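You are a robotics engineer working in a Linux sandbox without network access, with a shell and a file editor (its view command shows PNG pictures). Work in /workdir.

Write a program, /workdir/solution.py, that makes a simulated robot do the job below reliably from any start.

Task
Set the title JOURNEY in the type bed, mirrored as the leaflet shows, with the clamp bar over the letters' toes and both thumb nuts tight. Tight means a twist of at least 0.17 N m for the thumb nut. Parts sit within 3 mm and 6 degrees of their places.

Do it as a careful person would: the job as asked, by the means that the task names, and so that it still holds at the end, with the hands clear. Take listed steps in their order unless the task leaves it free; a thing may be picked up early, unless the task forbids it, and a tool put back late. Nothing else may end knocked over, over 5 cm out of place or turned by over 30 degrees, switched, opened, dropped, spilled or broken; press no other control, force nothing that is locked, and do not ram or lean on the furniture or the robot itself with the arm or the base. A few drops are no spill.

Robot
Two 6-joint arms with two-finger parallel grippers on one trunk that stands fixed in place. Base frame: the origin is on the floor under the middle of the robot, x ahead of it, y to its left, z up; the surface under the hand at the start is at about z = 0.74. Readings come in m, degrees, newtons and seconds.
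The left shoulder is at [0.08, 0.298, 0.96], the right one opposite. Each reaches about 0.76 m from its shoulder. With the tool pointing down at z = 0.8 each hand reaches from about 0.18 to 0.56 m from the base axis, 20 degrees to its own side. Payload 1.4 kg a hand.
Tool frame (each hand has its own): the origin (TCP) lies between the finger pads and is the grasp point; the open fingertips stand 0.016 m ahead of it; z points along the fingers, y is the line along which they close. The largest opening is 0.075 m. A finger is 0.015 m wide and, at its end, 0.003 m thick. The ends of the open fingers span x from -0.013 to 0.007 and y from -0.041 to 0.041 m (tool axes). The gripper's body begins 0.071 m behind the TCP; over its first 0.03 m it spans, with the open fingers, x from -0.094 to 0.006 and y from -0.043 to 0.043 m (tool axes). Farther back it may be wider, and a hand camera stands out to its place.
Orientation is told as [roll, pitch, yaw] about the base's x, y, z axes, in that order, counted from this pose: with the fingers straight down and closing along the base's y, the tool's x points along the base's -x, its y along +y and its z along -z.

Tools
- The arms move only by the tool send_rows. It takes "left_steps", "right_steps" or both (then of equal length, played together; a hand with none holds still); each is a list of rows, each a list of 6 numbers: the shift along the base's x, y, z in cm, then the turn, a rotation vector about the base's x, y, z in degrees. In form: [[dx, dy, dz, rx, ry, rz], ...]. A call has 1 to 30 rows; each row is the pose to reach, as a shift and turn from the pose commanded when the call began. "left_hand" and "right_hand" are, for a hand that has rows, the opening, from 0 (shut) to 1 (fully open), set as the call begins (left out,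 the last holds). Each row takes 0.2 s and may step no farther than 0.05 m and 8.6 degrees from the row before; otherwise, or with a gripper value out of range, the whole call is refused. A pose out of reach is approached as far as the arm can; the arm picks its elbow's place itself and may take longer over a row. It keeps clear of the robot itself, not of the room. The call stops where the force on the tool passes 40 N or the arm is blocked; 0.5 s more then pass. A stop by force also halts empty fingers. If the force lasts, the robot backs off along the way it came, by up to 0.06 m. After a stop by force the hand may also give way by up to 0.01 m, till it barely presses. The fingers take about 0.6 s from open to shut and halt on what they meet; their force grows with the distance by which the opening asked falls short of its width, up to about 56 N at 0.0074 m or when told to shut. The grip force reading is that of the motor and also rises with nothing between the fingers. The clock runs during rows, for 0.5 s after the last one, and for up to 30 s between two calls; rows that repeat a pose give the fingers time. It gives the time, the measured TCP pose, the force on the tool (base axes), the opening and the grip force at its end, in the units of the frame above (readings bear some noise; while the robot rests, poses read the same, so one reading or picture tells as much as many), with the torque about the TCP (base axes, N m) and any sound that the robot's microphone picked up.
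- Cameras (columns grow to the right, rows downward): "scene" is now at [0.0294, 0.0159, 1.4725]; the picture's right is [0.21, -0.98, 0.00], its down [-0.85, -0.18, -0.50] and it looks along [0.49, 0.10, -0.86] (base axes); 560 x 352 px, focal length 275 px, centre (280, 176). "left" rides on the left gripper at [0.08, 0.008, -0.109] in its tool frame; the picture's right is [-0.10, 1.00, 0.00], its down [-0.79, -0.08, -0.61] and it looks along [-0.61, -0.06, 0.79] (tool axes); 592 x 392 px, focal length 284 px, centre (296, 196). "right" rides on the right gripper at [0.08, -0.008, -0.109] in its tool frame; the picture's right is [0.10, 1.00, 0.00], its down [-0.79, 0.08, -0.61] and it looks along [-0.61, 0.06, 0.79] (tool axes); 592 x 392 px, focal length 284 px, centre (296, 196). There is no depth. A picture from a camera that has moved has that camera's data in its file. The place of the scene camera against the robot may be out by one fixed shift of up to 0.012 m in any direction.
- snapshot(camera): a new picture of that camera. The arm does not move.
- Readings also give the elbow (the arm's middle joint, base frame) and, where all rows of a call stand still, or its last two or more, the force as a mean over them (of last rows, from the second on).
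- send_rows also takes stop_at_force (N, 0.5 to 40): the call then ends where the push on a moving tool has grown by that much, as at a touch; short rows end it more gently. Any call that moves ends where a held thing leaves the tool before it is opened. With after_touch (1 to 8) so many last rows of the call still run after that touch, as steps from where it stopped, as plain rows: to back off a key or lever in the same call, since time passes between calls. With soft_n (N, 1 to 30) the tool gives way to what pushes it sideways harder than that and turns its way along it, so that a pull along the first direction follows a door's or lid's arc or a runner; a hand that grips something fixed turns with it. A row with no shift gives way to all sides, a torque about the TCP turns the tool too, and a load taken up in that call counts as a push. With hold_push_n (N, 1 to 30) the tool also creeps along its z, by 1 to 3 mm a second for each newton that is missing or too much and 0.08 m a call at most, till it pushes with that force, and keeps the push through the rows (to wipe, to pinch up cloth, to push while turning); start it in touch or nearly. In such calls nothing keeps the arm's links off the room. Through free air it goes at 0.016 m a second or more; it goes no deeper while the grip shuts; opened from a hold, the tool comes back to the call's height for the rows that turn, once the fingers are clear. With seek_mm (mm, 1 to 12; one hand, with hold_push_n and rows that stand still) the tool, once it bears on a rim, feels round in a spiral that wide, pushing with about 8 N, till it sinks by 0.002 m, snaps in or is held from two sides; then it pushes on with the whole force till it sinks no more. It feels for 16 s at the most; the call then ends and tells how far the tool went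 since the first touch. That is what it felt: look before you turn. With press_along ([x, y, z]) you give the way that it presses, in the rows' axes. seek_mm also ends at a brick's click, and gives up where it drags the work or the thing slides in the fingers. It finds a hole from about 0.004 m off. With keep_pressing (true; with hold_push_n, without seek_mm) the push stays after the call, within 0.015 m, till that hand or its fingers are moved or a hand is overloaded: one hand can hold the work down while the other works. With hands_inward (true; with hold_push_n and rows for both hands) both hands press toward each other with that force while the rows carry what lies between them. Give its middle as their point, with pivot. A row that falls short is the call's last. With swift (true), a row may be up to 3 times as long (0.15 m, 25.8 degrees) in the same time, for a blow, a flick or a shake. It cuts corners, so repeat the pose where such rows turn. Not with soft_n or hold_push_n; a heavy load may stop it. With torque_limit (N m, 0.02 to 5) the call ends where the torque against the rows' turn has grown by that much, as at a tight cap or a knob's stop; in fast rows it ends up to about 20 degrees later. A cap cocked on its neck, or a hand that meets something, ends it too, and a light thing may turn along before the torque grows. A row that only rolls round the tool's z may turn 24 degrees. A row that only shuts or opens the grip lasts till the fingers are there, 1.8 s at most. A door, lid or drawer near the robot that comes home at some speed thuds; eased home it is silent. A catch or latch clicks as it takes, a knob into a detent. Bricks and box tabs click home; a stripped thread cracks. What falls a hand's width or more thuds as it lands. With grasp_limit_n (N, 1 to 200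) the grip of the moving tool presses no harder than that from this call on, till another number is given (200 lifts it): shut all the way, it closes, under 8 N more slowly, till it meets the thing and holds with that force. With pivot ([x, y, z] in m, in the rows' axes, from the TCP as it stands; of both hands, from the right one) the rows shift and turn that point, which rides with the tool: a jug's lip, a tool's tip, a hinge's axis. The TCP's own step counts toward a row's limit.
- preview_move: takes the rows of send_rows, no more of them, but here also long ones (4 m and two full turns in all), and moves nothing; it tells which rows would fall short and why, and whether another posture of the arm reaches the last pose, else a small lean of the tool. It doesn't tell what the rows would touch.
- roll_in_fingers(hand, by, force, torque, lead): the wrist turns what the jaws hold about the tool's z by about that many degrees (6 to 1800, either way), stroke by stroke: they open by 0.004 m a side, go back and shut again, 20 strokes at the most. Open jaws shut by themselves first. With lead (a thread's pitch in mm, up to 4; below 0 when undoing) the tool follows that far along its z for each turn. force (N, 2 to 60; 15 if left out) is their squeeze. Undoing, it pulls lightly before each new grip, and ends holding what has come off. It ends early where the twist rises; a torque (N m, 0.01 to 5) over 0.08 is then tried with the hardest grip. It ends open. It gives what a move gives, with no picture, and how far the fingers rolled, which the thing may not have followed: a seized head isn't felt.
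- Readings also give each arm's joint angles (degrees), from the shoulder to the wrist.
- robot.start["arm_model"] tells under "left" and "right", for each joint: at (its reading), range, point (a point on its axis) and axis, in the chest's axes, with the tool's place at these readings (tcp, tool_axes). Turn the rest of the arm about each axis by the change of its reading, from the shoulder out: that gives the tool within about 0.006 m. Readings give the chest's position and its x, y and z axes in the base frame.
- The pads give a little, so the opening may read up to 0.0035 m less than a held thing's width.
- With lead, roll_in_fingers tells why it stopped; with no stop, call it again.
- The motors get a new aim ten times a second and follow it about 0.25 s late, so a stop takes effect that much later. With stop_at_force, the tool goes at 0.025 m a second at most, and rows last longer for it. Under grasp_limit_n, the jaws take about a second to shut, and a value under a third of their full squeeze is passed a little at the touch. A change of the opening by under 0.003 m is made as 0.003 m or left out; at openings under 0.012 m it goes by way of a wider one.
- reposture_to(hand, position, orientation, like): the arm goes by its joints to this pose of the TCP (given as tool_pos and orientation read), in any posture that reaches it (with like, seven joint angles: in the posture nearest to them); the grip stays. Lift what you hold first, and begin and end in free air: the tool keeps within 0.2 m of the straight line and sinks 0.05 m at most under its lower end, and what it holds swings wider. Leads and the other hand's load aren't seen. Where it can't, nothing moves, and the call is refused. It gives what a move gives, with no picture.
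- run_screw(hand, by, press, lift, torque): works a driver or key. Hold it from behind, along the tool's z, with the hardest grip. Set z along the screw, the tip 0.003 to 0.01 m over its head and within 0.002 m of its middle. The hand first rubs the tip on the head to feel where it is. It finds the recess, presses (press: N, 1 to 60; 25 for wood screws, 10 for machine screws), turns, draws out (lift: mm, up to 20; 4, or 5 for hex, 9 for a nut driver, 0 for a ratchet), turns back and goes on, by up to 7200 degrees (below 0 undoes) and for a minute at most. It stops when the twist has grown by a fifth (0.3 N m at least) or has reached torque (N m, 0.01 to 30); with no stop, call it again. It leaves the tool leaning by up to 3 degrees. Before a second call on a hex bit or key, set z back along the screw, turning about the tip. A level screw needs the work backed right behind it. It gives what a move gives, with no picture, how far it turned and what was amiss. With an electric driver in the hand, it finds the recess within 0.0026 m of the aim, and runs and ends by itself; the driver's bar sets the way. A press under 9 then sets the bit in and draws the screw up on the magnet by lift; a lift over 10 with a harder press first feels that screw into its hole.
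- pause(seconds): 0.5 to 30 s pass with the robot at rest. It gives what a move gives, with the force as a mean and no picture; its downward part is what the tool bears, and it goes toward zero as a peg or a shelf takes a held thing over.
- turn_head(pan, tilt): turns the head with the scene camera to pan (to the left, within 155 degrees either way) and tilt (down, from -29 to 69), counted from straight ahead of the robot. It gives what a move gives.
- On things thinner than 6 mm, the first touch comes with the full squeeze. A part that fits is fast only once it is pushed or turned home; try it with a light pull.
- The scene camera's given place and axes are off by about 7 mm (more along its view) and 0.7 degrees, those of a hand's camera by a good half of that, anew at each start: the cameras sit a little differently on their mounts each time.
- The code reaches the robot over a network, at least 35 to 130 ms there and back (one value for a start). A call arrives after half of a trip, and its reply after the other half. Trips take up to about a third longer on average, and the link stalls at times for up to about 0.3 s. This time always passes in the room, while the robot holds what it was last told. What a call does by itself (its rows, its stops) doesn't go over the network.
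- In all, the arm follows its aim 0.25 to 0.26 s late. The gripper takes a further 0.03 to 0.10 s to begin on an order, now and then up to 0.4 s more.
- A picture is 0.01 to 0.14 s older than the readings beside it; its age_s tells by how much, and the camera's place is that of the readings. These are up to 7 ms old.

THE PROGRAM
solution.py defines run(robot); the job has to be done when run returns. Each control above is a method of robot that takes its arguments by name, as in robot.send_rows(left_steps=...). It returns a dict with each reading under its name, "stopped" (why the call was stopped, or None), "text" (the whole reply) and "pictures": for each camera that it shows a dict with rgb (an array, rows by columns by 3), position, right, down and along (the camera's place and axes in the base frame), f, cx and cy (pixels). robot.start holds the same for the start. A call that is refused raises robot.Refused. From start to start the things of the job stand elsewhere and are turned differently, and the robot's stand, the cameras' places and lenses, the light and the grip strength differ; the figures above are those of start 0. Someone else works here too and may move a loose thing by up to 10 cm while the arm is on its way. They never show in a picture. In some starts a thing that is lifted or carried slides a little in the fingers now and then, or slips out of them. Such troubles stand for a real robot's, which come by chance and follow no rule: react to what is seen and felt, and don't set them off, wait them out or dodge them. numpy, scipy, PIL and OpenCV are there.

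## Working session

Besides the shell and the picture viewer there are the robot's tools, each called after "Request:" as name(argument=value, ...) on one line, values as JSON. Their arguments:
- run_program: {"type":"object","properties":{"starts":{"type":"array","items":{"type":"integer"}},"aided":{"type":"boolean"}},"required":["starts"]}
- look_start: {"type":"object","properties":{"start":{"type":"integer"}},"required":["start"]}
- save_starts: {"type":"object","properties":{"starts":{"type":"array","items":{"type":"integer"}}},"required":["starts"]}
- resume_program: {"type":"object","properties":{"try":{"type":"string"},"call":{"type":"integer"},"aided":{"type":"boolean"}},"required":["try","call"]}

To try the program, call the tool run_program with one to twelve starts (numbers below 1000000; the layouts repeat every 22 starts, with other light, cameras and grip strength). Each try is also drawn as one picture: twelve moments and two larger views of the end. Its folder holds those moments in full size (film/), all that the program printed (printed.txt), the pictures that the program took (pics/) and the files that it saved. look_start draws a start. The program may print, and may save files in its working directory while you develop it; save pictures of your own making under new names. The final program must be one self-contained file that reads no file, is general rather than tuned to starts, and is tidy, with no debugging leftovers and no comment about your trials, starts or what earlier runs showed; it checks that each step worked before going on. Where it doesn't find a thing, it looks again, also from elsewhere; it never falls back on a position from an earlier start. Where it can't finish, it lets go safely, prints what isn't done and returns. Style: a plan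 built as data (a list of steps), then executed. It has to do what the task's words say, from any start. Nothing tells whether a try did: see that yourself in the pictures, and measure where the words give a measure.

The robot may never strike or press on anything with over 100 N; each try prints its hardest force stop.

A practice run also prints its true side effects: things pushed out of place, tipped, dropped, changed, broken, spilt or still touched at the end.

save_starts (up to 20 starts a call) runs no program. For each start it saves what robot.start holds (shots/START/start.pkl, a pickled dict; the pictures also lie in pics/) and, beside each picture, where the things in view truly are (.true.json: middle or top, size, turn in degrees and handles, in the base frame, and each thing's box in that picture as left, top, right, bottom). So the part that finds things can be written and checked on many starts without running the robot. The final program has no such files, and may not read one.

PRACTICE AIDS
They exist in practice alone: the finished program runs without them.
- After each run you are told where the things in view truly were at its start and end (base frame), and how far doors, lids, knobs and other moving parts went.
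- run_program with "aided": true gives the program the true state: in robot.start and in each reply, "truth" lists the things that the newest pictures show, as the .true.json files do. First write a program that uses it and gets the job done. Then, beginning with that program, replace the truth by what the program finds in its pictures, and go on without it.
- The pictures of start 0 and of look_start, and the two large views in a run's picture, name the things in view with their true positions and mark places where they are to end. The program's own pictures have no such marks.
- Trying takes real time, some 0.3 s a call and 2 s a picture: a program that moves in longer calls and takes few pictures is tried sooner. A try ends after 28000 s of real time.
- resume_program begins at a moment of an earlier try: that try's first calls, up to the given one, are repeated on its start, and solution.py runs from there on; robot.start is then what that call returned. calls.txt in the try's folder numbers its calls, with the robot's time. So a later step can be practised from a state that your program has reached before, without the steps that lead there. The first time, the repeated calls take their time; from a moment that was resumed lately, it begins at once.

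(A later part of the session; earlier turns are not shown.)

```bash
cd /workdir && grep "#" runs/021_start44/trace.txt | grep -v "reach miss" | cut -c1-200 | tail -56; grep -i "stopped\|sound\|crack" runs/021_start44/trace.txt | cut -c1-400
```

```text
   # STEP 12 t
   # bed True 0.64 [321.5, 32.3, 739.1] -65.15 0.08 ([0.338, 0.033, 0.758], -65.0) 
   # the right arm was held up (stopped in row 7 (right hand): the torque grew by the amount asked; the commanded pose is now the measured one)
   # stop [0.03, -0.02, -0.05] lag [0.0, 0.0, 0.0, 0.0, 0.0, 0.0] head -173.2 grip 10.9 22.599999999999998 [0.367, -0.064, 0.774] -151.0 [104.1, -12.3, 47.8]
   # open [0.0, -0.02, 0.01] lag [-0.0, 0.1, -0.0, -0.1, -0.4, -0.1] head -173.2 grip 0.0 35.7 [0.367, -0.064, 0.774] -151.0 [103.8, -12.0, 47.9]
   # shut [0.01, 0.01, -0.01] lag [0.4, -0.1, 0.2, -1.4, 1.4, 1.3] head -138.5 grip 10.7 23.900000000000002 [0.367, -0.064, 0.774] -151.0 [102.1, -14.4, 49.0]
   # f15 [0.04, 0.04, 0.06] lag [0.4, 0.1, -0.9, -1.6, 1.5, 1.2] head -138.9 grip 10.2 23.900000000000002 [0.367, -0.064, 0.774] -151.0 [102.3, -14.3, 49.1]
   # f15 [0.04, 0.07, 0.07] lag [0.4, 0.2, -1.4, -1.8, 1.5, 1.3] head -139.9 grip 10.3 24.1 [0.367, -0.064, 0.774] -151.0 [102.4, -14.1, 49.0]
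   # f15 [0.06, 0.07, 0.1] lag [0.6, 0.3, -1.2, -1.9, 1.6, 1.0] head -141.6 grip 11.5 24.1 [0.367, -0.064, 0.774] -152.0 [102.5, -14.0, 49.3]
   # f15 [0.01, 0.04, 0.11] lag [0.5, 0.2, -1.4, -1.6, 1.7, 1.0] head -142.9 grip 11.8 24.299999999999997 [0.367, -0.064, 0.774] -152.0 [102.4, -14.3, 49.3]
   # f15 [0.09, 0.03, 0.16] lag [0.5, 0.2, -1.2, -1.9, 1.8, 1.0] head -144.6 grip 12.9 24.299999999999997 [0.367, -0.064, 0.774] -152.0 [102.6, -14.1, 49.3]
   # f15 [0.09, 0.04, 0.08] lag [0.6, 0.3, -1.1, -1.9, 1.9, 1.2] head -146.2 grip 12.7 24.299999999999997 [0.367, -0.064, 0.774] -152.0 [102.6, -14.2, 49.1]
   # f15 [0.11, 0.08, 0.08] lag [0.5, 0.5, -1.2, -2.0, 1.4, 1.0] head -147.6 grip 12.9 24.299999999999997 [0.367, -0.064, 0.774] -152.0 [102.2, -13.8, 49.2]
   # f15 [0.12, 0.08, 0.13] lag [0.5, 0.3, -1.2, -2.1, 1.8, 1.1] head -149.1 grip 12.9 24.5 [0.367, -0.064, 0.774] -152.0 [102.5, -13.9, 49.2]
   # f15 [0.04, 0.08, 0.09] lag [0.3, 0.4, -1.1, -2.4, 1.3, 1.0] head -152.2 grip 13.8 24.5 [0.367, -0.064, 0.774] -152.0 [102.1, -13.4, 49.3]
   # f15 [0.07, 0.08, 0.07] lag [0.2, 0.4, -0.7, -3.2, 1.1, 1.1] head -155.6 grip 12.4 24.5 [0.367, -0.064, 0.774] -152.0 [102.2, -12.6, 49.1]
   # f15 [0.02, 0.03, 0.05] lag [0.2, 0.5, -0.7, -3.3, 0.9, 1.1] head -158.6 grip 12.6 24.299999999999997 [0.367, -0.064, 0.774] -152.0 [102.0, -12.5, 49.1]
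   # f15 [0.09, 0.01, -0.03] lag [0.3, 0.5, -0.4, -3.0, 1.2, 1.2] head -161.9 grip 11.3 24.1 [0.367, -0.064, 0.774] -152.0 [102.1, -12.9, 49.0]
   # f15 [0.07, 0.06, 0.04] lag [0.4, 0.5, -0.5, -2.4, 1.1, 1.3] head -164.8 grip 10.3 23.900000000000002 [0.367, -0.064, 0.774] -152.0 [101.7, -13.4, 48.9]
   # f15 [0.1, 0.06, 0.01] lag [0.4, 0.3, -0.4, -2.0, 1.5, 1.3] head -167.9 grip 15.0 23.400000000000002 [0.367, -0.064, 0.774] -152.0 [101.8, -13.9, 49.0]
   # open [0.0, -0.02, -0.02] lag [0.1, 0.1, 0.0, -0.4, 0.1, 0.1] head -167.9 grip 0.0 36.5 [0.367, -0.064, 0.774] -152.0 [102.0, -13.6, 48.8]
   # shut [0.03, -0.05, 0.02] lag [0.5, -0.0, 0.3, -1.0, 2.4, 1.7] head -138.6 grip 26.7 23.599999999999998 [0.367, -0.064, 0.774] -152.0 [102.1, -14.2, 49.6]
   # f30 [0.22, 0.09, 0.1] lag [0.6, -0.1, -1.0, -0.8, 2.5, 1.8] head -138.8 grip 26.2 23.599999999999998 [0.367, -0.064, 0.774] -152.0 [102.1, -14.5, 49.5]
   # f30 [0.13, 0.16, 0.14] lag [0.6, -0.1, -1.8, -1.0, 2.7, 1.7] head -139.5 grip 26.1 23.599999999999998 [0.367, -0.064, 0.774] -152.0 [102.3, -14.4, 49.6]
   # f30 [0.25, 0.17, 0.18] lag [0.6, -0.2, -1.8, -0.9, 2.6, 1.8] head -141.0 grip 26.6 23.8 [0.367, -0.064, 0.774] -154.0 [102.2, -14.4, 49.6]
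   # f30 [0.22, 0.19, 0.34] lag [0.6, -0.1, -2.1, -1.1, 3.0, 1.8] head -142.2 grip 26.7 23.8 [0.367, -0.064, 0.774] -155.0 [102.6, -14.4, 49.6]
   # f30 [0.21, 0.15, 0.24] lag [0.6, -0.1, -2.4, -0.9, 2.7, 1.9] head -143.4 grip 27.3 23.8 [0.367, -0.064, 0.774] -155.0 [102.2, -14.5, 49.5]
   # f30 [0.17, 0.14, 0.21] lag [0.7, -0.1, -2.3, -0.9, 2.2, 1.8] head -145.0 grip 28.0 23.900000000000002 [0.367, -0.064, 0.774] -156.0 [101.7, -14.2, 49.6]
   # f30 [0.1, 0.13, 0.21] lag [0.6, 0.1, -2.0, -1.3, 2.6, 1.8] head -146.8 grip 27.6 23.900000000000002 [0.367, -0.064, 0.774] -156.0 [102.2, -14.1, 49.5]
   # f30 [0.25, 0.14, 0.22] lag [0.6, 0.1, -2.1, -1.2, 2.5, 1.8] head -148.2 grip 29.3 24.1 [0.367, -0.064, 0.774] -156.0 [102.1, -14.1, 49.5]
   # f30 [0.24, 0.17, 0.2] lag [0.7, 0.2, -2.0, -1.2, 2.3, 1.8] head -151.3 grip 29.5 24.1 [0.367, -0.064, 0.774] -156.0 [101.8, -14.0, 49.5]
   # f30 [0.19, 0.18, 0.16] lag [0.7, 0.0, -2.0, -1.5, 2.4, 2.1] head -154.3 grip 30.3 24.299999999999997 [0.367, -0.064, 0.774] -156.0 [101.9, -13.8, 49.3]
   # f30 [0.22, 0.16, 0.17] lag [0.4, 0.1, -1.5, -1.0, 2.6, 2.2] head -157.8 grip 29.9 24.299999999999997 [0.367, -0.064, 0.774] -157.0 [101.8, -14.3, 49.1]
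   # f30 [0.25, 0.15, 0.12] lag [0.3, -0.1, -1.2, -1.0, 2.8, 2.0] head -161.1 grip 28.8 24.1 [0.367, -0.064, 0.774] -157.0 [101.9, -14.4, 49.3]
   # f30 [0.21, 0.12, 0.07] lag [0.2, -0.0, -1.1, -1.3, 2.3, 1.9] head -164.3 grip 29.0 23.900000000000002 [0.367, -0.064, 0.774] -157.0 [101.5, -13.9, 49.4]
   # f30 [0.26, 0.01, 0.05] lag [0.2, -0.2, -0.7, -1.2, 2.5, 1.9] head -167.7 grip 27.4 23.8 [0.367, -0.064, 0.774] -157.0 [101.5, -14.1, 49.4]
   # open [0.0, 0.02, 0.02] lag [-0.0, -0.0, 0.0, 0.0, 0.8, 0.2] head -167.7 grip 0.0 35.7 [0.367, -0.064, 0.774] -157.0 [102.2, -14.4, 49.2]
   # shut [0.23, 0.05, 0.08] lag [0.5, -0.1, -0.2, -0.5, 2.3, 1.8] head -138.1 grip 55.5 22.8 [0.367, -0.064, 0.774] -157.0 [102.2, -15.0, 49.0]
   # f200 [0.18, 0.13, 0.16] lag [0.5, -0.1, -1.5, -1.0, 2.5, 1.7] head -138.3 grip 55.7 22.8 [0.367, -0.064, 0.774] -157.0 [102.6, -14.6, 49.1]
   # f200 [0.21, 0.1, 0.25] lag [0.5, -0.1, -2.2, -1.1, 2.6, 1.8] head -139.1 grip 55.5 22.8 [0.367, -0.064, 0.774] -158.0 [102.7, -14.6, 49.0]
   # f200 [0.17, 0.12, 0.28] lag [0.4, -0.2, -2.6, -1.1, 2.8, 1.8] head -140.2 grip 56.2 22.8 [0.367, -0.064, 0.774] -159.0 [102.8, -14.7, 49.0]
   # f200 [0.32, 0.19, 0.31] lag [0.4, -0.3, -2.9, -1.0, 2.6, 1.8] head -141.4 grip 55.4 22.8 [0.367, -0.064, 0.774] -160.0 [102.5, -14.7, 49.0]
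   # f200 [0.15, 0.16, 0.38] lag [0.3, -0.2, -3.0, -1.4, 2.9, 1.7] head -142.8 grip 56.4 22.8 [0.367, -0.064, 0.774] -161.0 [102.9, -14.4, 49.1]
   # f200 [0.29, 0.15, 0.38] lag [0.2, -0.3, -3.0, -1.2, 2.9, 1.8] head -144.3 grip 55.8 22.8 [0.367, -0.064, 0.774] -163.0 [102.8, -14.6, 49.0]
   # f200 [0.52, 0.23, 0.37] lag [0.3, -0.3, -3.3, -1.0, 2.2, 1.7] head -145.5 grip 56.4 22.8 [0.367, -0.064, 0.774] -164.0 [102.1, -14.5, 49.1]
   # f200 [0.31, 0.18, 0.39] lag [0.3, -0.4, -3.6, -1.1, 2.9, 1.9] head -146.7 grip 55.7 22.8 [0.367, -0.064, 0.774] -165.0 [102.7, -14.7, 49.0]
   # f200 [0.37, 0.14, 0.48] lag [0.1, -0.3, -3.9, -1.2, 3.1, 1.9] head -149.4 grip 56.1 22.8 [0.367, -0.064, 0.774] -168.0 [102.8, -14.7, 48.9]
   # f200 [0.41, 0.22, 0.48] lag [0.2, -0.3, -4.3, -1.0, 2.7, 1.8] head -152.0 grip 56.3 23.0 [0.367, -0.064, 0.774] -170.0 [102.3, -14.7, 49.0]
   # f200 [0.48, 0.19, 0.54] lag [0.2, -0.3, -4.4, -1.0, 2.6, 1.8] head -154.9 grip 55.9 23.0 [0.367, -0.064, 0.774] -173.0 [102.2, -14.6, 49.0]
   # f200 [0.5, 0.19, 0.59] lag [0.1, -0.3, -4.6, -0.9, 2.9, 1.8] head -157.7 grip 56.4 23.0 [0.367, -0.064, 0.774] -175.0 [102.3, -14.9, 49.0]
   # f200 [0.48, 0.2, 0.6] lag [0.3, -0.2, -4.7, -0.8, 2.9, 1.8] head -160.6 grip 56.3 23.400000000000002 [0.367, -0.064, 0.774] -176.0 [102.2, -14.9, 49.0]
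   # f200 [0.5, 0.19, 0.55] lag [0.3, -0.1, -4.3, -1.1, 2.6, 1.7] head -164.0 grip 56.0 23.599999999999998 [0.367, -0.064, 0.774] -177.0 [102.0, -14.6, 49.0]
398 send_rows 15r[0.1, -0.21, 0.3, 7.51, 4.61, -112.13] torque_limit=0.12 [0.3669, -0.0514, 0.7886] [-0.6, -0.7, -0.4] 0.0226 stopped in row 7 (right hand): the torque grew by the amount asked; the commanded pose is now the measured one
   # the right arm was held up (stopped in row 7 (right hand): the torque grew by the amount asked; the commanded pose is now the measured one)
```

```bash
cd /workdir && ls && cat build.sh && wc -l src/*.py && cat src/a_geometry.py src/b_shapes.py
```

```text
build.sh
dev
pics
runs
shots
solution.py
src
start0
summ.py
#!/bin/bash
# build.sh [debug tail]
cd /workdir; cat src/*.py > dev/sol.py; cp dev/sol.py solution.py; for f in "$@"; do cat $f >> solution.py; done
  154 src/a_geometry.py
  314 src/b_shapes.py
  166 src/c_vision.py
  186 src/d_arm.py
   43 src/e_calibration.py
   66 src/f_overview.py
  169 src/g_finding.py
  200 src/h_bench.py
   77 src/i_grips.py
  124 src/j_handling.py
  280 src/k_steps.py
 1779 total
"""Sets the title JOURNEY in the type bed, lays the clamp bar over the toes and tightens both thumb nuts.

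Lengths are in mm, angles in degrees, poses are 4 x 4 matrices in the base frame. Things are found by fitting
edge models of them to the pictures; the job itself is the list PLAN at the end of the file.
"""
import copy
import functools
import itertools
import math
import typing

import cv2
import numpy as np
from scipy import ndimage, optimize, spatial
from scipy.spatial.transform import Rotation

TITLE = "JOURNEY"
TABLE = 740.0
TRAVEL_HEIGHT = TABLE + 58      # nothing on the hand or in it travels lower than this
SIDES = {"left": 1, "right": -1}


class Trouble(Exception):
    """An attempt at a step went wrong; the step may be tried again."""


# ---------------------------------------------------------------- poses

def move(x=0.0, y=0.0, z=0.0):
    return np.array([[1.0, 0, 0, x], [0, 1, 0, y], [0, 0, 1, z], [0, 0, 0, 1]])


def rx(angle):
    c, s = math.cos(math.radians(angle)), math.sin(math.radians(angle))
    return np.array([[1, 0, 0, 0], [0, c, -s, 0], [0, s, c, 0], [0, 0, 0, 1]])


def ry(angle):
    c, s = math.cos(math.radians(angle)), math.sin(math.radians(angle))
    return np.array([[c, 0, s, 0], [0, 1, 0, 0], [-s, 0, c, 0], [0, 0, 0, 1]])


def rz(angle):
    c, s = math.cos(math.radians(angle)), math.sin(math.radians(angle))
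    return np.array([[c, -s, 0, 0], [s, c, 0, 0], [0, 0, 1, 0], [0, 0, 0, 1]])


def pose(rotation, place=(0, 0, 0)):
    result = move(*place)
    result[:3, :3] = rotation[:3, :3]
    return result


def inv(frame):
    return pose(frame[:3, :3].T, -frame[:3, 3] @ frame[:3, :3])


def at(frame, points):
    return np.asarray(points, float) @ frame[:3, :3].T + frame[:3, 3]


def at_each(frames, points):
    return points @ frames[..., :3, :3].swapaxes(-1, -2) + frames[..., None, :3, 3]


def nudge(frame, change):
    """Turns a pose about its own origin by change[:3] and shifts it by change[3:], both in base axes."""
    return pose(cv2.Rodrigues(np.radians(change[:3]))[0] @ frame[:3, :3], frame[:3, 3] + change[3:])


def apart(a, b):
    """The change that nudges b into a."""
    return np.r_[Rotation.from_matrix(a[:3, :3] @ b[:3, :3].T).as_rotvec(degrees=True), a[:3, 3] - b[:3, 3]]


def between(a, b, step):
    """Poses along the straight way from a to b, each no more than a row's turn and this step from the last."""
    change = apart(b, a)
    count = max(1, math.ceil(max(length(change[:3]) / 8, length(change[3:]) / step)))
    return [nudge(a, change * (i + 1) / count) for i in range(count)]


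def length(vectors):
    return np.linalg.norm(vectors, axis=-1)


def unit(vectors):
    vectors = np.asarray(vectors, float)
    return vectors / np.maximum(length(vectors), 1e-12)[..., None]


def angle_between(a, b):
    return np.degrees(np.arccos(np.clip(unit(a) @ unit(b), -1, 1)))


def tilt(frame):
    return math.degrees(math.acos(max(-1.0, min(1.0, frame[2, 2]))))


def heading(frame):
    return math.degrees(math.atan2(frame[1, 0], frame[0, 0]))


def level(frame, height):
    """The same pose, lying flat at this height."""
    return move(*frame[:2, 3], height) @ rz(heading(frame))


def lean(toward, angle):
    return rz(toward) @ ry(angle) @ rz(-toward)


def belief(degrees, millimetres):
    """The information matrix of a pose that is known this well."""
    return np.diag(np.r_[np.broadcast_to(degrees, 3), np.broadcast_to(millimetres, 3)] ** -2.0)


def disc(radius, step, heights=(0,)):
    ticks = np.arange(-(radius // step), radius // step + 1) * step
    return np.array([p for p in itertools.product(ticks, ticks, heights) if math.hypot(*p[:2]) <= radius * 1.05])


# ---------------------------------------------------------------- the arms' joints

DOWN = np.diag([-1.0, 1, -1, 1])
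JOINT_LOW = np.array([-145.0, -85, 28, -86, 5, -116])       # a little inside the joints' ranges
JOINT_HIGH = np.array([170.0, 115, 152, 86, 175, 116])


def forward(side, q):
    s = SIDES[side]
    return (move(60, 300 * s, 960) @ rz(-s * q[0]) @ move(20) @ ry(q[1]) @ move(z=264) @ ry(q[2] - 90)
            @ move(245, 0, 60) @ ry(q[3] - 90) @ move(z=-74) @ rx(s * (q[4] - 90)) @ rz(s * q[5])
            @ move(-44, 0, -166.3) @ DOWN)


def inverse(side, tools):
    """Joint angles for one tool pose or many; beyond the reach the elbow comes out straighter than it can be."""
    s = SIDES[side]
    x, y, z = np.moveaxis(tools[..., :3, :] @ (-44, 0, -166.3, 1) - (60, 300 * s, 960), -1, 0)
    azimuth = np.arctan2(y, x)
    hand = np.moveaxis(tools @ DOWN, (-2, -1), (0, 1))
    ahead = np.cos(azimuth) * hand[0] + np.sin(azimuth) * hand[1]
    across = np.cos(azimuth) * hand[1] - np.sin(azimuth) * hand[0]
    pitch = np.arctan2(ahead[2], hand[2, 2])
    out, up = np.hypot(x, y) - 20 + 74 * np.sin(pitch), z + 74 * np.cos(pitch)
    upper, fore = 264.0, math.hypot(245, 60)
    bend = np.arccos(np.clip((out ** 2 + up ** 2 - upper ** 2 - fore ** 2) / (2 * upper * fore), -1, 1))
    shoulder = np.arctan2(out, up) - np.arctan2(fore * np.sin(bend), upper + fore * np.cos(bend))
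    elbow = bend + math.atan2(60, 245)
    return np.degrees(np.stack([-s * azimuth, shoulder, elbow, pitch + np.pi - shoulder - elbow,
                                np.pi / 2 - s * np.arcsin(np.clip(across[2], -1, 1)),
                                s * np.arctan2(across[0], across[1])], -1))

# ---------------------------------------------------------------- models of the things

class Shape:
    """Edge points for the cameras, and boxes and upright cylinders that hide edges and keep the hand off."""

    def __init__(self, step):
        self.step = step
        self.points, self.tangents, self.outward, self.corners = (np.zeros((0, 3)) for _ in range(4))
        self.boxes, self.cylinders = [], []
        self.glyph = None

    def middle(self):
        return (self.corners.min(0) + self.corners.max(0)) / 2

    def radius(self):
        return length(self.corners - self.middle).max()

    def edge(self, points, tangents, outward):
        self.points = np.r_[self.points, points]
        self.tangents = np.r_[self.tangents, np.broadcast_to(unit(tangents), points.shape)]
        self.outward = np.r_[self.outward, np.broadcast_to(unit(outward), points.shape)]

    def line(self, a, b, outward):
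        span = np.subtract(b, a)
        count = max(2, round(length(span) / self.step))
        self.edge(a + np.outer((np.arange(count) + 0.5) / count, span), span, outward)

    def ring(self, middle, radius, up, out=1):
        turns = np.linspace(0, 2 * np.pi, max(12, round(2 * np.pi * radius / min(self.step, 2.5))), endpoint=False)
        rays = np.c_[np.cos(turns), np.sin(turns), 0 * turns]
        self.edge(middle + radius * rays, np.cross((0, 0, 1), rays), rays * out + (0, 0, up))

    def prism(self, outline, axis, low, high, foot=-1):
        """The edges of an anticlockwise outline drawn out along an axis; foot=1 if it stands on another part."""
        def place(point, along):
            return np.roll([along, *point], axis)
        outline = np.array(outline, float)
        spans = np.roll(outline, -1, 0) - outline
        normals = unit(np.c_[spans[:, 1], -spans[:, 0]])
        for point, span, normal, before in zip(outline, spans, normals, np.roll(normals, 1, 0)):
            self.line(place(point, high), place(point + span, high), place(normal, 1))
            self.line(place(point, low), place(point + span, low), place(normal, foot))
            self.line(place(point, low), place(point, high), place(normal + before, 0))

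    def box(self, low, high):
        self.boxes.append(np.sort([low, high], 0).astype(float))
        self.corners = np.r_[self.corners, list(itertools.product(*zip(low, high)))]

    def slab(self, x, y, z, foot=-1):
        self.prism([(x[0], y[0]), (x[1], y[0]), (x[1], y[1]), (x[0], y[1])], 2, *z, foot)
        self.box(*zip(x, y, z))

    def cylinder(self, x, y, radius, low, high):
        self.cylinders.append((x, y, radius, low, high))
        turns = np.linspace(0, 2 * np.pi, 16, endpoint=False)
        self.corners = np.r_[self.corners, [(x + radius * np.cos(t), y + radius * np.sin(t), z)
                                            for t in turns for z in (low, high)]]

    def distance(self, points):
        """How far points lie outside the solid; below zero inside it."""
        gaps = [np.abs(points - box.mean(0)) - (box[1] - box[0]) / 2 for box in self.boxes]
        gaps += [np.stack([length(points[..., :2] - (x, y)) - radius,
                           np.abs(points[..., 2] - (low + high) / 2) - (high - low) / 2], -1)
                 for x, y, radius, low, high in self.cylinders]
        return np.min([length(np.maximum(gap, 0)) + np.minimum(gap.max(-1), 0) for gap in gaps], 0)

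    def hides(self, points, eye):
        sight = eye - points
        sight[np.abs(sight) < 1e-9] = 1e-9
        hidden = np.zeros(len(points), bool)
        for box in self.boxes:
            ends = (box[:, None] - points) / sight
            hidden |= np.maximum(ends.min(0).max(1), 0) < ends.max(0).min(1)
        for x, y, radius, low, high in self.cylinders:
            off = points[:, :2] - (x, y)
            a, b = (sight[:, :2] ** 2).sum(1), (off * sight[:, :2]).sum(1)
            root = np.sqrt(np.maximum(b * b - a * ((off ** 2).sum(1) - radius ** 2), 0))
            ends = (np.array([[low], [high]]) - points[:, 2]) / sight[:, 2]
            enters = np.maximum(np.maximum((-b - root) / a, ends.min(0)), 0)
            hidden |= enters < np.minimum((root - b) / a, ends.max(0))
        return hidden

    def shows_glyph(self, eye):
        return self.glyph is not None and unit(eye - (0, 0, FACE))[2] > 0.3

    def seen_from(self, eye):
        """The edge points that show from there, the cylinders' outlines among them, and their tangents."""
        parts = [(self.points, self.tangents, self.outward)]
        for x, y, radius, low, high in self.cylinders:
            heights = np.linspace(low, high, 2 + round((high - low) / 2))[1:-1]
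            spread = math.acos(min(1.0, radius / max(length(eye[:2] - (x, y)), 1e-6)))
            for turn in math.atan2(eye[1] - y, eye[0] - x) + np.array([-spread, spread]):
                out = np.tile((math.cos(turn), math.sin(turn), 0), (len(heights), 1))
                parts.append((radius * out + (x, y, 0) + np.outer(heights, (0, 0, 1)), out * 0 + (0, 0, 1), out))
        points, tangents, outward = map(np.vstack, zip(*parts))
        shown = ~self.hides(points + 0.05 * outward, eye)
        if self.shows_glyph(eye):
            return np.r_[points[shown], self.glyph.points], np.r_[tangents[shown], self.glyph.tangents]
        return points[shown], tangents[shown]


def arc(x, y, a, b, start, end, count=9):
    turns = np.radians(np.linspace(start, end, count))
    return list(zip(x + a * np.cos(turns), y + b * np.sin(turns)))


# A letter's frame: origin under the middle of its body, y from toe to head, the mirrored glyph on top.
BODY, FACE, HALF_DEPTH, TOE, TOE_HEIGHT, STROKE = 20.5, 23.0, 13.0, 6.0, 4.6, 1.72
WIDTHS = dict(J=16, O=22, U=20, R=20, N=22, E=18, Y=24, A=24, S=18)
STROKES = dict(
    J=[[(1, 1)] + arc(0, -0.37, 1, 0.63, 0, -169)],
    O=[arc(0, 0, 1, 1, 0, 360, 21)],
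    U=[[(-1, 1)] + arc(0, -0.35, 1, 0.65, 180, 360) + [(1, 1)]],
    R=[[(-1, -1), (-1, 1)] + arc(0.02, 0.455, 0.84, 0.545, 90, -90) + [(-1, -0.09)], [(-0.08, -0.09), (1, -1)]],
    N=[[(-1, -1), (-1, 1), (1, -1), (1, 1)]],
    E=[[(1, 1), (-1, 1), (-1, -1), (1, -1)], [(-1, 0), (0.5, 0)]],
    Y=[[(-1, 1), (0, -0.1), (1, 1)], [(0, -0.1), (0, -1)]],
    A=[[(-1, -1), (0, 1), (1, -1)], [(-0.7, -0.4), (0.7, -0.4)]],
    S=[arc(0, 0.5, 1, 0.5, 23, 270) + arc(0, -0.5, 1, 0.5, 90, -159)[1:]])


class Glyph:
    """The outline of a letter's mirrored strokes, and a grid over its face that tells where the ink is."""

    def __init__(self, name):
        half = WIDTHS[name] / 2
        lines = [np.array(stroke) * (3.27 - half, 9.63) for stroke in STROKES[name]]
        self.segments = [pair for line in lines for pair in zip(line, line[1:])]
        rim = []
        for a, b in self.segments:
            along, count = unit(b - a), max(1, round(length(b - a) / 1.8))
            across = np.array([-along[1], along[0]])
            rim += [(a + (b - a) * (i + 0.5) / count + k * STROKE * across, along)
                    for i in range(count) for k in (-1, 1)]
            rim += [(a - STROKE * along, across), (b + STROKE * along, across)]
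        points, tangents = map(np.array, zip(*rim))
        outer = self.off_stroke(points) > -0.15
        self.points, self.tangents = np.insert(points[outer], 2, FACE, 1), np.insert(tangents[outer], 2, 0, 1)
        self.grid = np.array(list(itertools.product(np.arange(1 - half, half), np.arange(-12, 13), [FACE])))
        self.ink = self.inked(self.grid[:, :2])

    def off_stroke(self, points):
        return np.min([length(points - a - np.clip((points - a) @ (b - a) / length(b - a) ** 2, 0, 1)[:, None]
                              * (b - a)) for a, b in self.segments], 0) - STROKE

    def inked(self, points):
        return np.clip(0.5 - self.off_stroke(points), 0, 1)


def letter_shape(width, name=None):
    shape, tip = Shape(2), -HALF_DEPTH - TOE
    shape.prism([(tip, 0), (HALF_DEPTH, 0), (HALF_DEPTH, BODY), (-HALF_DEPTH, BODY), (-HALF_DEPTH, TOE_HEIGHT),
                 (tip, TOE_HEIGHT)], 0, -width / 2, width / 2)
    shape.box((-width / 2, -HALF_DEPTH, 0), (width / 2, HALF_DEPTH, BODY))
    shape.box((-width / 2, tip, 0), (width / 2, -HALF_DEPTH, TOE_HEIGHT))
    shape.corners = np.r_[shape.corners, [(x * (width / 2 - 2), y * 11, FACE) for x in (-1, 1) for y in (-1, 1)]]
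    shape.glyph = Glyph(name) if name else None
    return shape


# The bed's frame: origin on the table under its middle, x toward the first letter, y toward the rear fence.
FEET, FLOOR, LEDGE_TOP, FENCE_TOP, STUD_TOP = 2.1, 12.0, 17.0, 21.9, 36.0
POCKET_END, REAR, REAR_BACK, STUD_X, STUD_Y = 73.0, 28.1, 35.85, 101.3, -14.27
BAR_THICKNESS, KNOB_RADIUS, KNOB_TOP = 8.0, 7.8, 29.5
NUT_RADIUS, HUB_RADIUS, HUB_HEIGHT, NUT_HEIGHT = 12.5, 6.6, 6.0, 18.0
BOARD_THICKNESS = 8.0


def bed_shape():
    shape, inner, outer = Shape(4), POCKET_END, 79.7
    shape.slab((-117, 117), (-42, 42), (FEET, FLOOR))
    shape.slab((-115.3, 115.3), (-29.1, -5.6), (FLOOR, LEDGE_TOP), 1)
    shape.prism([(-outer, 3.1), (-inner, 3.1), (-inner, REAR), (inner, REAR), (inner, 3.1), (outer, 3.1),
                 (outer, REAR_BACK), (-outer, REAR_BACK)], 2, FLOOR, FENCE_TOP, 1)
    shape.box((-outer, REAR, FLOOR), (outer, REAR_BACK, FENCE_TOP))
    for k in (-1, 1):
        shape.box((k * inner, 3.1, FLOOR), (k * outer, REAR, FENCE_TOP))
        shape.cylinder(k * STUD_X, STUD_Y, 3, LEDGE_TOP, STUD_TOP - 1)
        shape.ring((k * STUD_X, STUD_Y, LEDGE_TOP), 3, 1)
    return shape


def bar_shape():
    shape = Shape(4)
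    shape.slab((-113, 113), (-13.7, 13.7), (0, BAR_THICKNESS - 0.3))
    shape.cylinder(0, 0, KNOB_RADIUS, BAR_THICKNESS - 0.3, KNOB_TOP - 0.6)
    for height in (BAR_THICKNESS - 0.3, KNOB_TOP - 0.6):
        shape.ring((0, 0, height), KNOB_RADIUS, 1)
    for k in (-1, 1):
        shape.ring((k * STUD_X, 0, BAR_THICKNESS - 0.3), 3.5, 1, -1)
    return shape


def nut_shape():
    shape = Shape(2)
    for radius, low, high in ((NUT_RADIUS, HUB_HEIGHT, NUT_HEIGHT), (HUB_RADIUS, 0, HUB_HEIGHT)):
        shape.cylinder(0, 0, radius, low, high)
        shape.ring((0, 0, low), radius, -1)
        shape.ring((0, 0, high), radius, 1)
    shape.ring((0, 0, NUT_HEIGHT), 3.05, 1, -1)
    shape.ring((0, 0, 0), 3.05, -1, -1)
    return shape


def board_shape(long, wide):
    shape = Shape(6)
    shape.slab((-long / 2, long / 2), (-wide / 2, wide / 2), (0, BOARD_THICKNESS))
    return shape


BOARDS = {"letter board": (190, 200), "clamp board": (245, 130)}
UNREAD = {f"letter {width} wide": width for width in sorted(set(WIDTHS.values()))}
SHAPES = {"bed": bed_shape(), "bar": bar_shape(), "nut": nut_shape(),
          **{name: board_shape(*size) for name, size in BOARDS.items()},
          **{name: letter_shape(width, name) for name, width in WIDTHS.items()},
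          **{name: letter_shape(width) for name, width in UNREAD.items()}}
LETTERS = {**WIDTHS, **UNREAD}

# The ways in which things can lie on a flat top, upright first.
RESTS = {"nut": [rx(0), ry(90), ry(48), ry(180)], "bar": [rx(0), rx(103), rx(-103)],
         **dict.fromkeys(LETTERS, [rx(0), ry(90), ry(-90), rx(-90), rx(110), rx(180)])}


class Thing:
    def __init__(self, name, frame, score=0.0, evidence=0.0):
        self.name, self.pose, self.score, self.evidence = name, frame, score, evidence

    @property
    def shape(self):
        return SHAPES[self.name]

    @property
    def middle(self):
        return at(self.pose, self.shape.middle)

    def distance(self, points):
        return self.shape.distance(at(inv(self.pose), points))

    def alike_poses(self):
        """All the poses in which the thing would look the same."""
        return [self.pose @ rz(spin) for spin in range(0, 360, {"nut": 10, "bar": 180}.get(self.name, 360))]

    def hides(self, points, eye):
        return self.shape.hides(at(inv(self.pose), points + 2 * unit(eye - points)), at(inv(self.pose), eye))


def floor_at(points, flat_things):
    """The height of the table, or of the board or bed on it, under these points."""
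    heights = np.full(np.shape(points)[:-1], TABLE)
    for thing in flat_things:
        local = at(inv(thing.pose), points)[..., :2]
        for low, high in thing.shape.boxes:
            over = ((local > low[:2]) & (local < high[:2])).all(-1)
            heights = np.where(over, np.maximum(heights, TABLE + high[2]), heights)
    return heights


def resting(shape, rotation, place, height):
    """The pose of a shape so turned, with its middle over a place and its lowest point at a height."""
    middle = at(pose(rotation), shape.middle)
    return pose(rotation, (*(place[:2] - middle[:2]), height - at(pose(rotation), shape.corners)[:, 2].min()))


# ---------------------------------------------------------------- the hand, in its tool frame

TIP, FULL_GAP = 16.0, 75.0
MOUNTS = {"left": move(80.3, 7.6, -109) @ rz(95.61) @ rx(-37.755),
          "right": move(80, -7.9, -109.6) @ rz(84.42) @ rx(-37.755)}


def finger_section(z):
    """A finger's back and front edge along x, and its thickness, at this place along the tool."""
    return (-7 - 0.82 * (TIP - z), np.interp(z, (-12, TIP), (7.3, 6)),
            np.interp(z, (-57, -40, -12, TIP), (25, 18.1, 6.8, 2.75)))


def finger_corners(gap, sign, heights):
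    return [(x, sign * (gap / 2 + y), z) for z in heights for back, front, thick in [finger_section(z)]
            for x, y in ((back, 0), (front, 0), (front, thick), (back, min(thick, 5)))]


def fingers_shape():
    """The edges of the fully open fingers that their own camera sees."""
    shape = Shape(2.5)
    for k in (-1, 1):
        inner = k * FULL_GAP / 2
        fronts = [(front, inner + k * thick, z) for z in (TIP, -12, -40) for _, front, thick in [finger_section(z)]]
        pad = [(6, inner, TIP), (-7, inner, TIP), (finger_section(-20)[0], inner + k, -20)]
        for a, b in itertools.chain(zip(fronts, fronts[1:]), zip(pad, pad[1:]), [(fronts[0], pad[0])]):
            shape.line(a, b, (0, 0, 1))
    return shape


def shut_hand():
    """Points all over the shut fingers, the gripper's body, the wrist and the camera, and the side they open to."""
    points = []
    for z in (16, 13, 10, 7, 4, 0, -6, -14, -24, -36, -50):
        back, front, thick = finger_section(z)
        points += [(x, k * y, z, k) for k in (-1, 1) for y in (0, thick)
                   for x in np.linspace(back, front, 4 if z == TIP or z < 4 else 2)]
    points += [(x, y, -52, np.sign(y) * (abs(y) > 20)) for x in (-96, -72, -48, -20, 7) for y in (-27, -18, 0, 18, 27)]
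    points += [(x, y, z, 0) for x, z in ((-96, -100), (-85, -170), (-5, -170)) for y in (-45, 0, 45)]
    points += [(x, y, z, 0) for x, z in ((97, -96), (111, -114), (80, -140)) for y in (-29, -10, 10, 29)]
    return np.array(points, float)[:, :3], np.outer(np.array(points)[:, 3], (0, 0.5, 0))


HAND, HAND_OPENING = shut_hand()


def hand_points(tools, gaps=FULL_GAP):
    return at_each(tools, HAND + np.asarray(gaps)[..., None, None] * HAND_OPENING)
```

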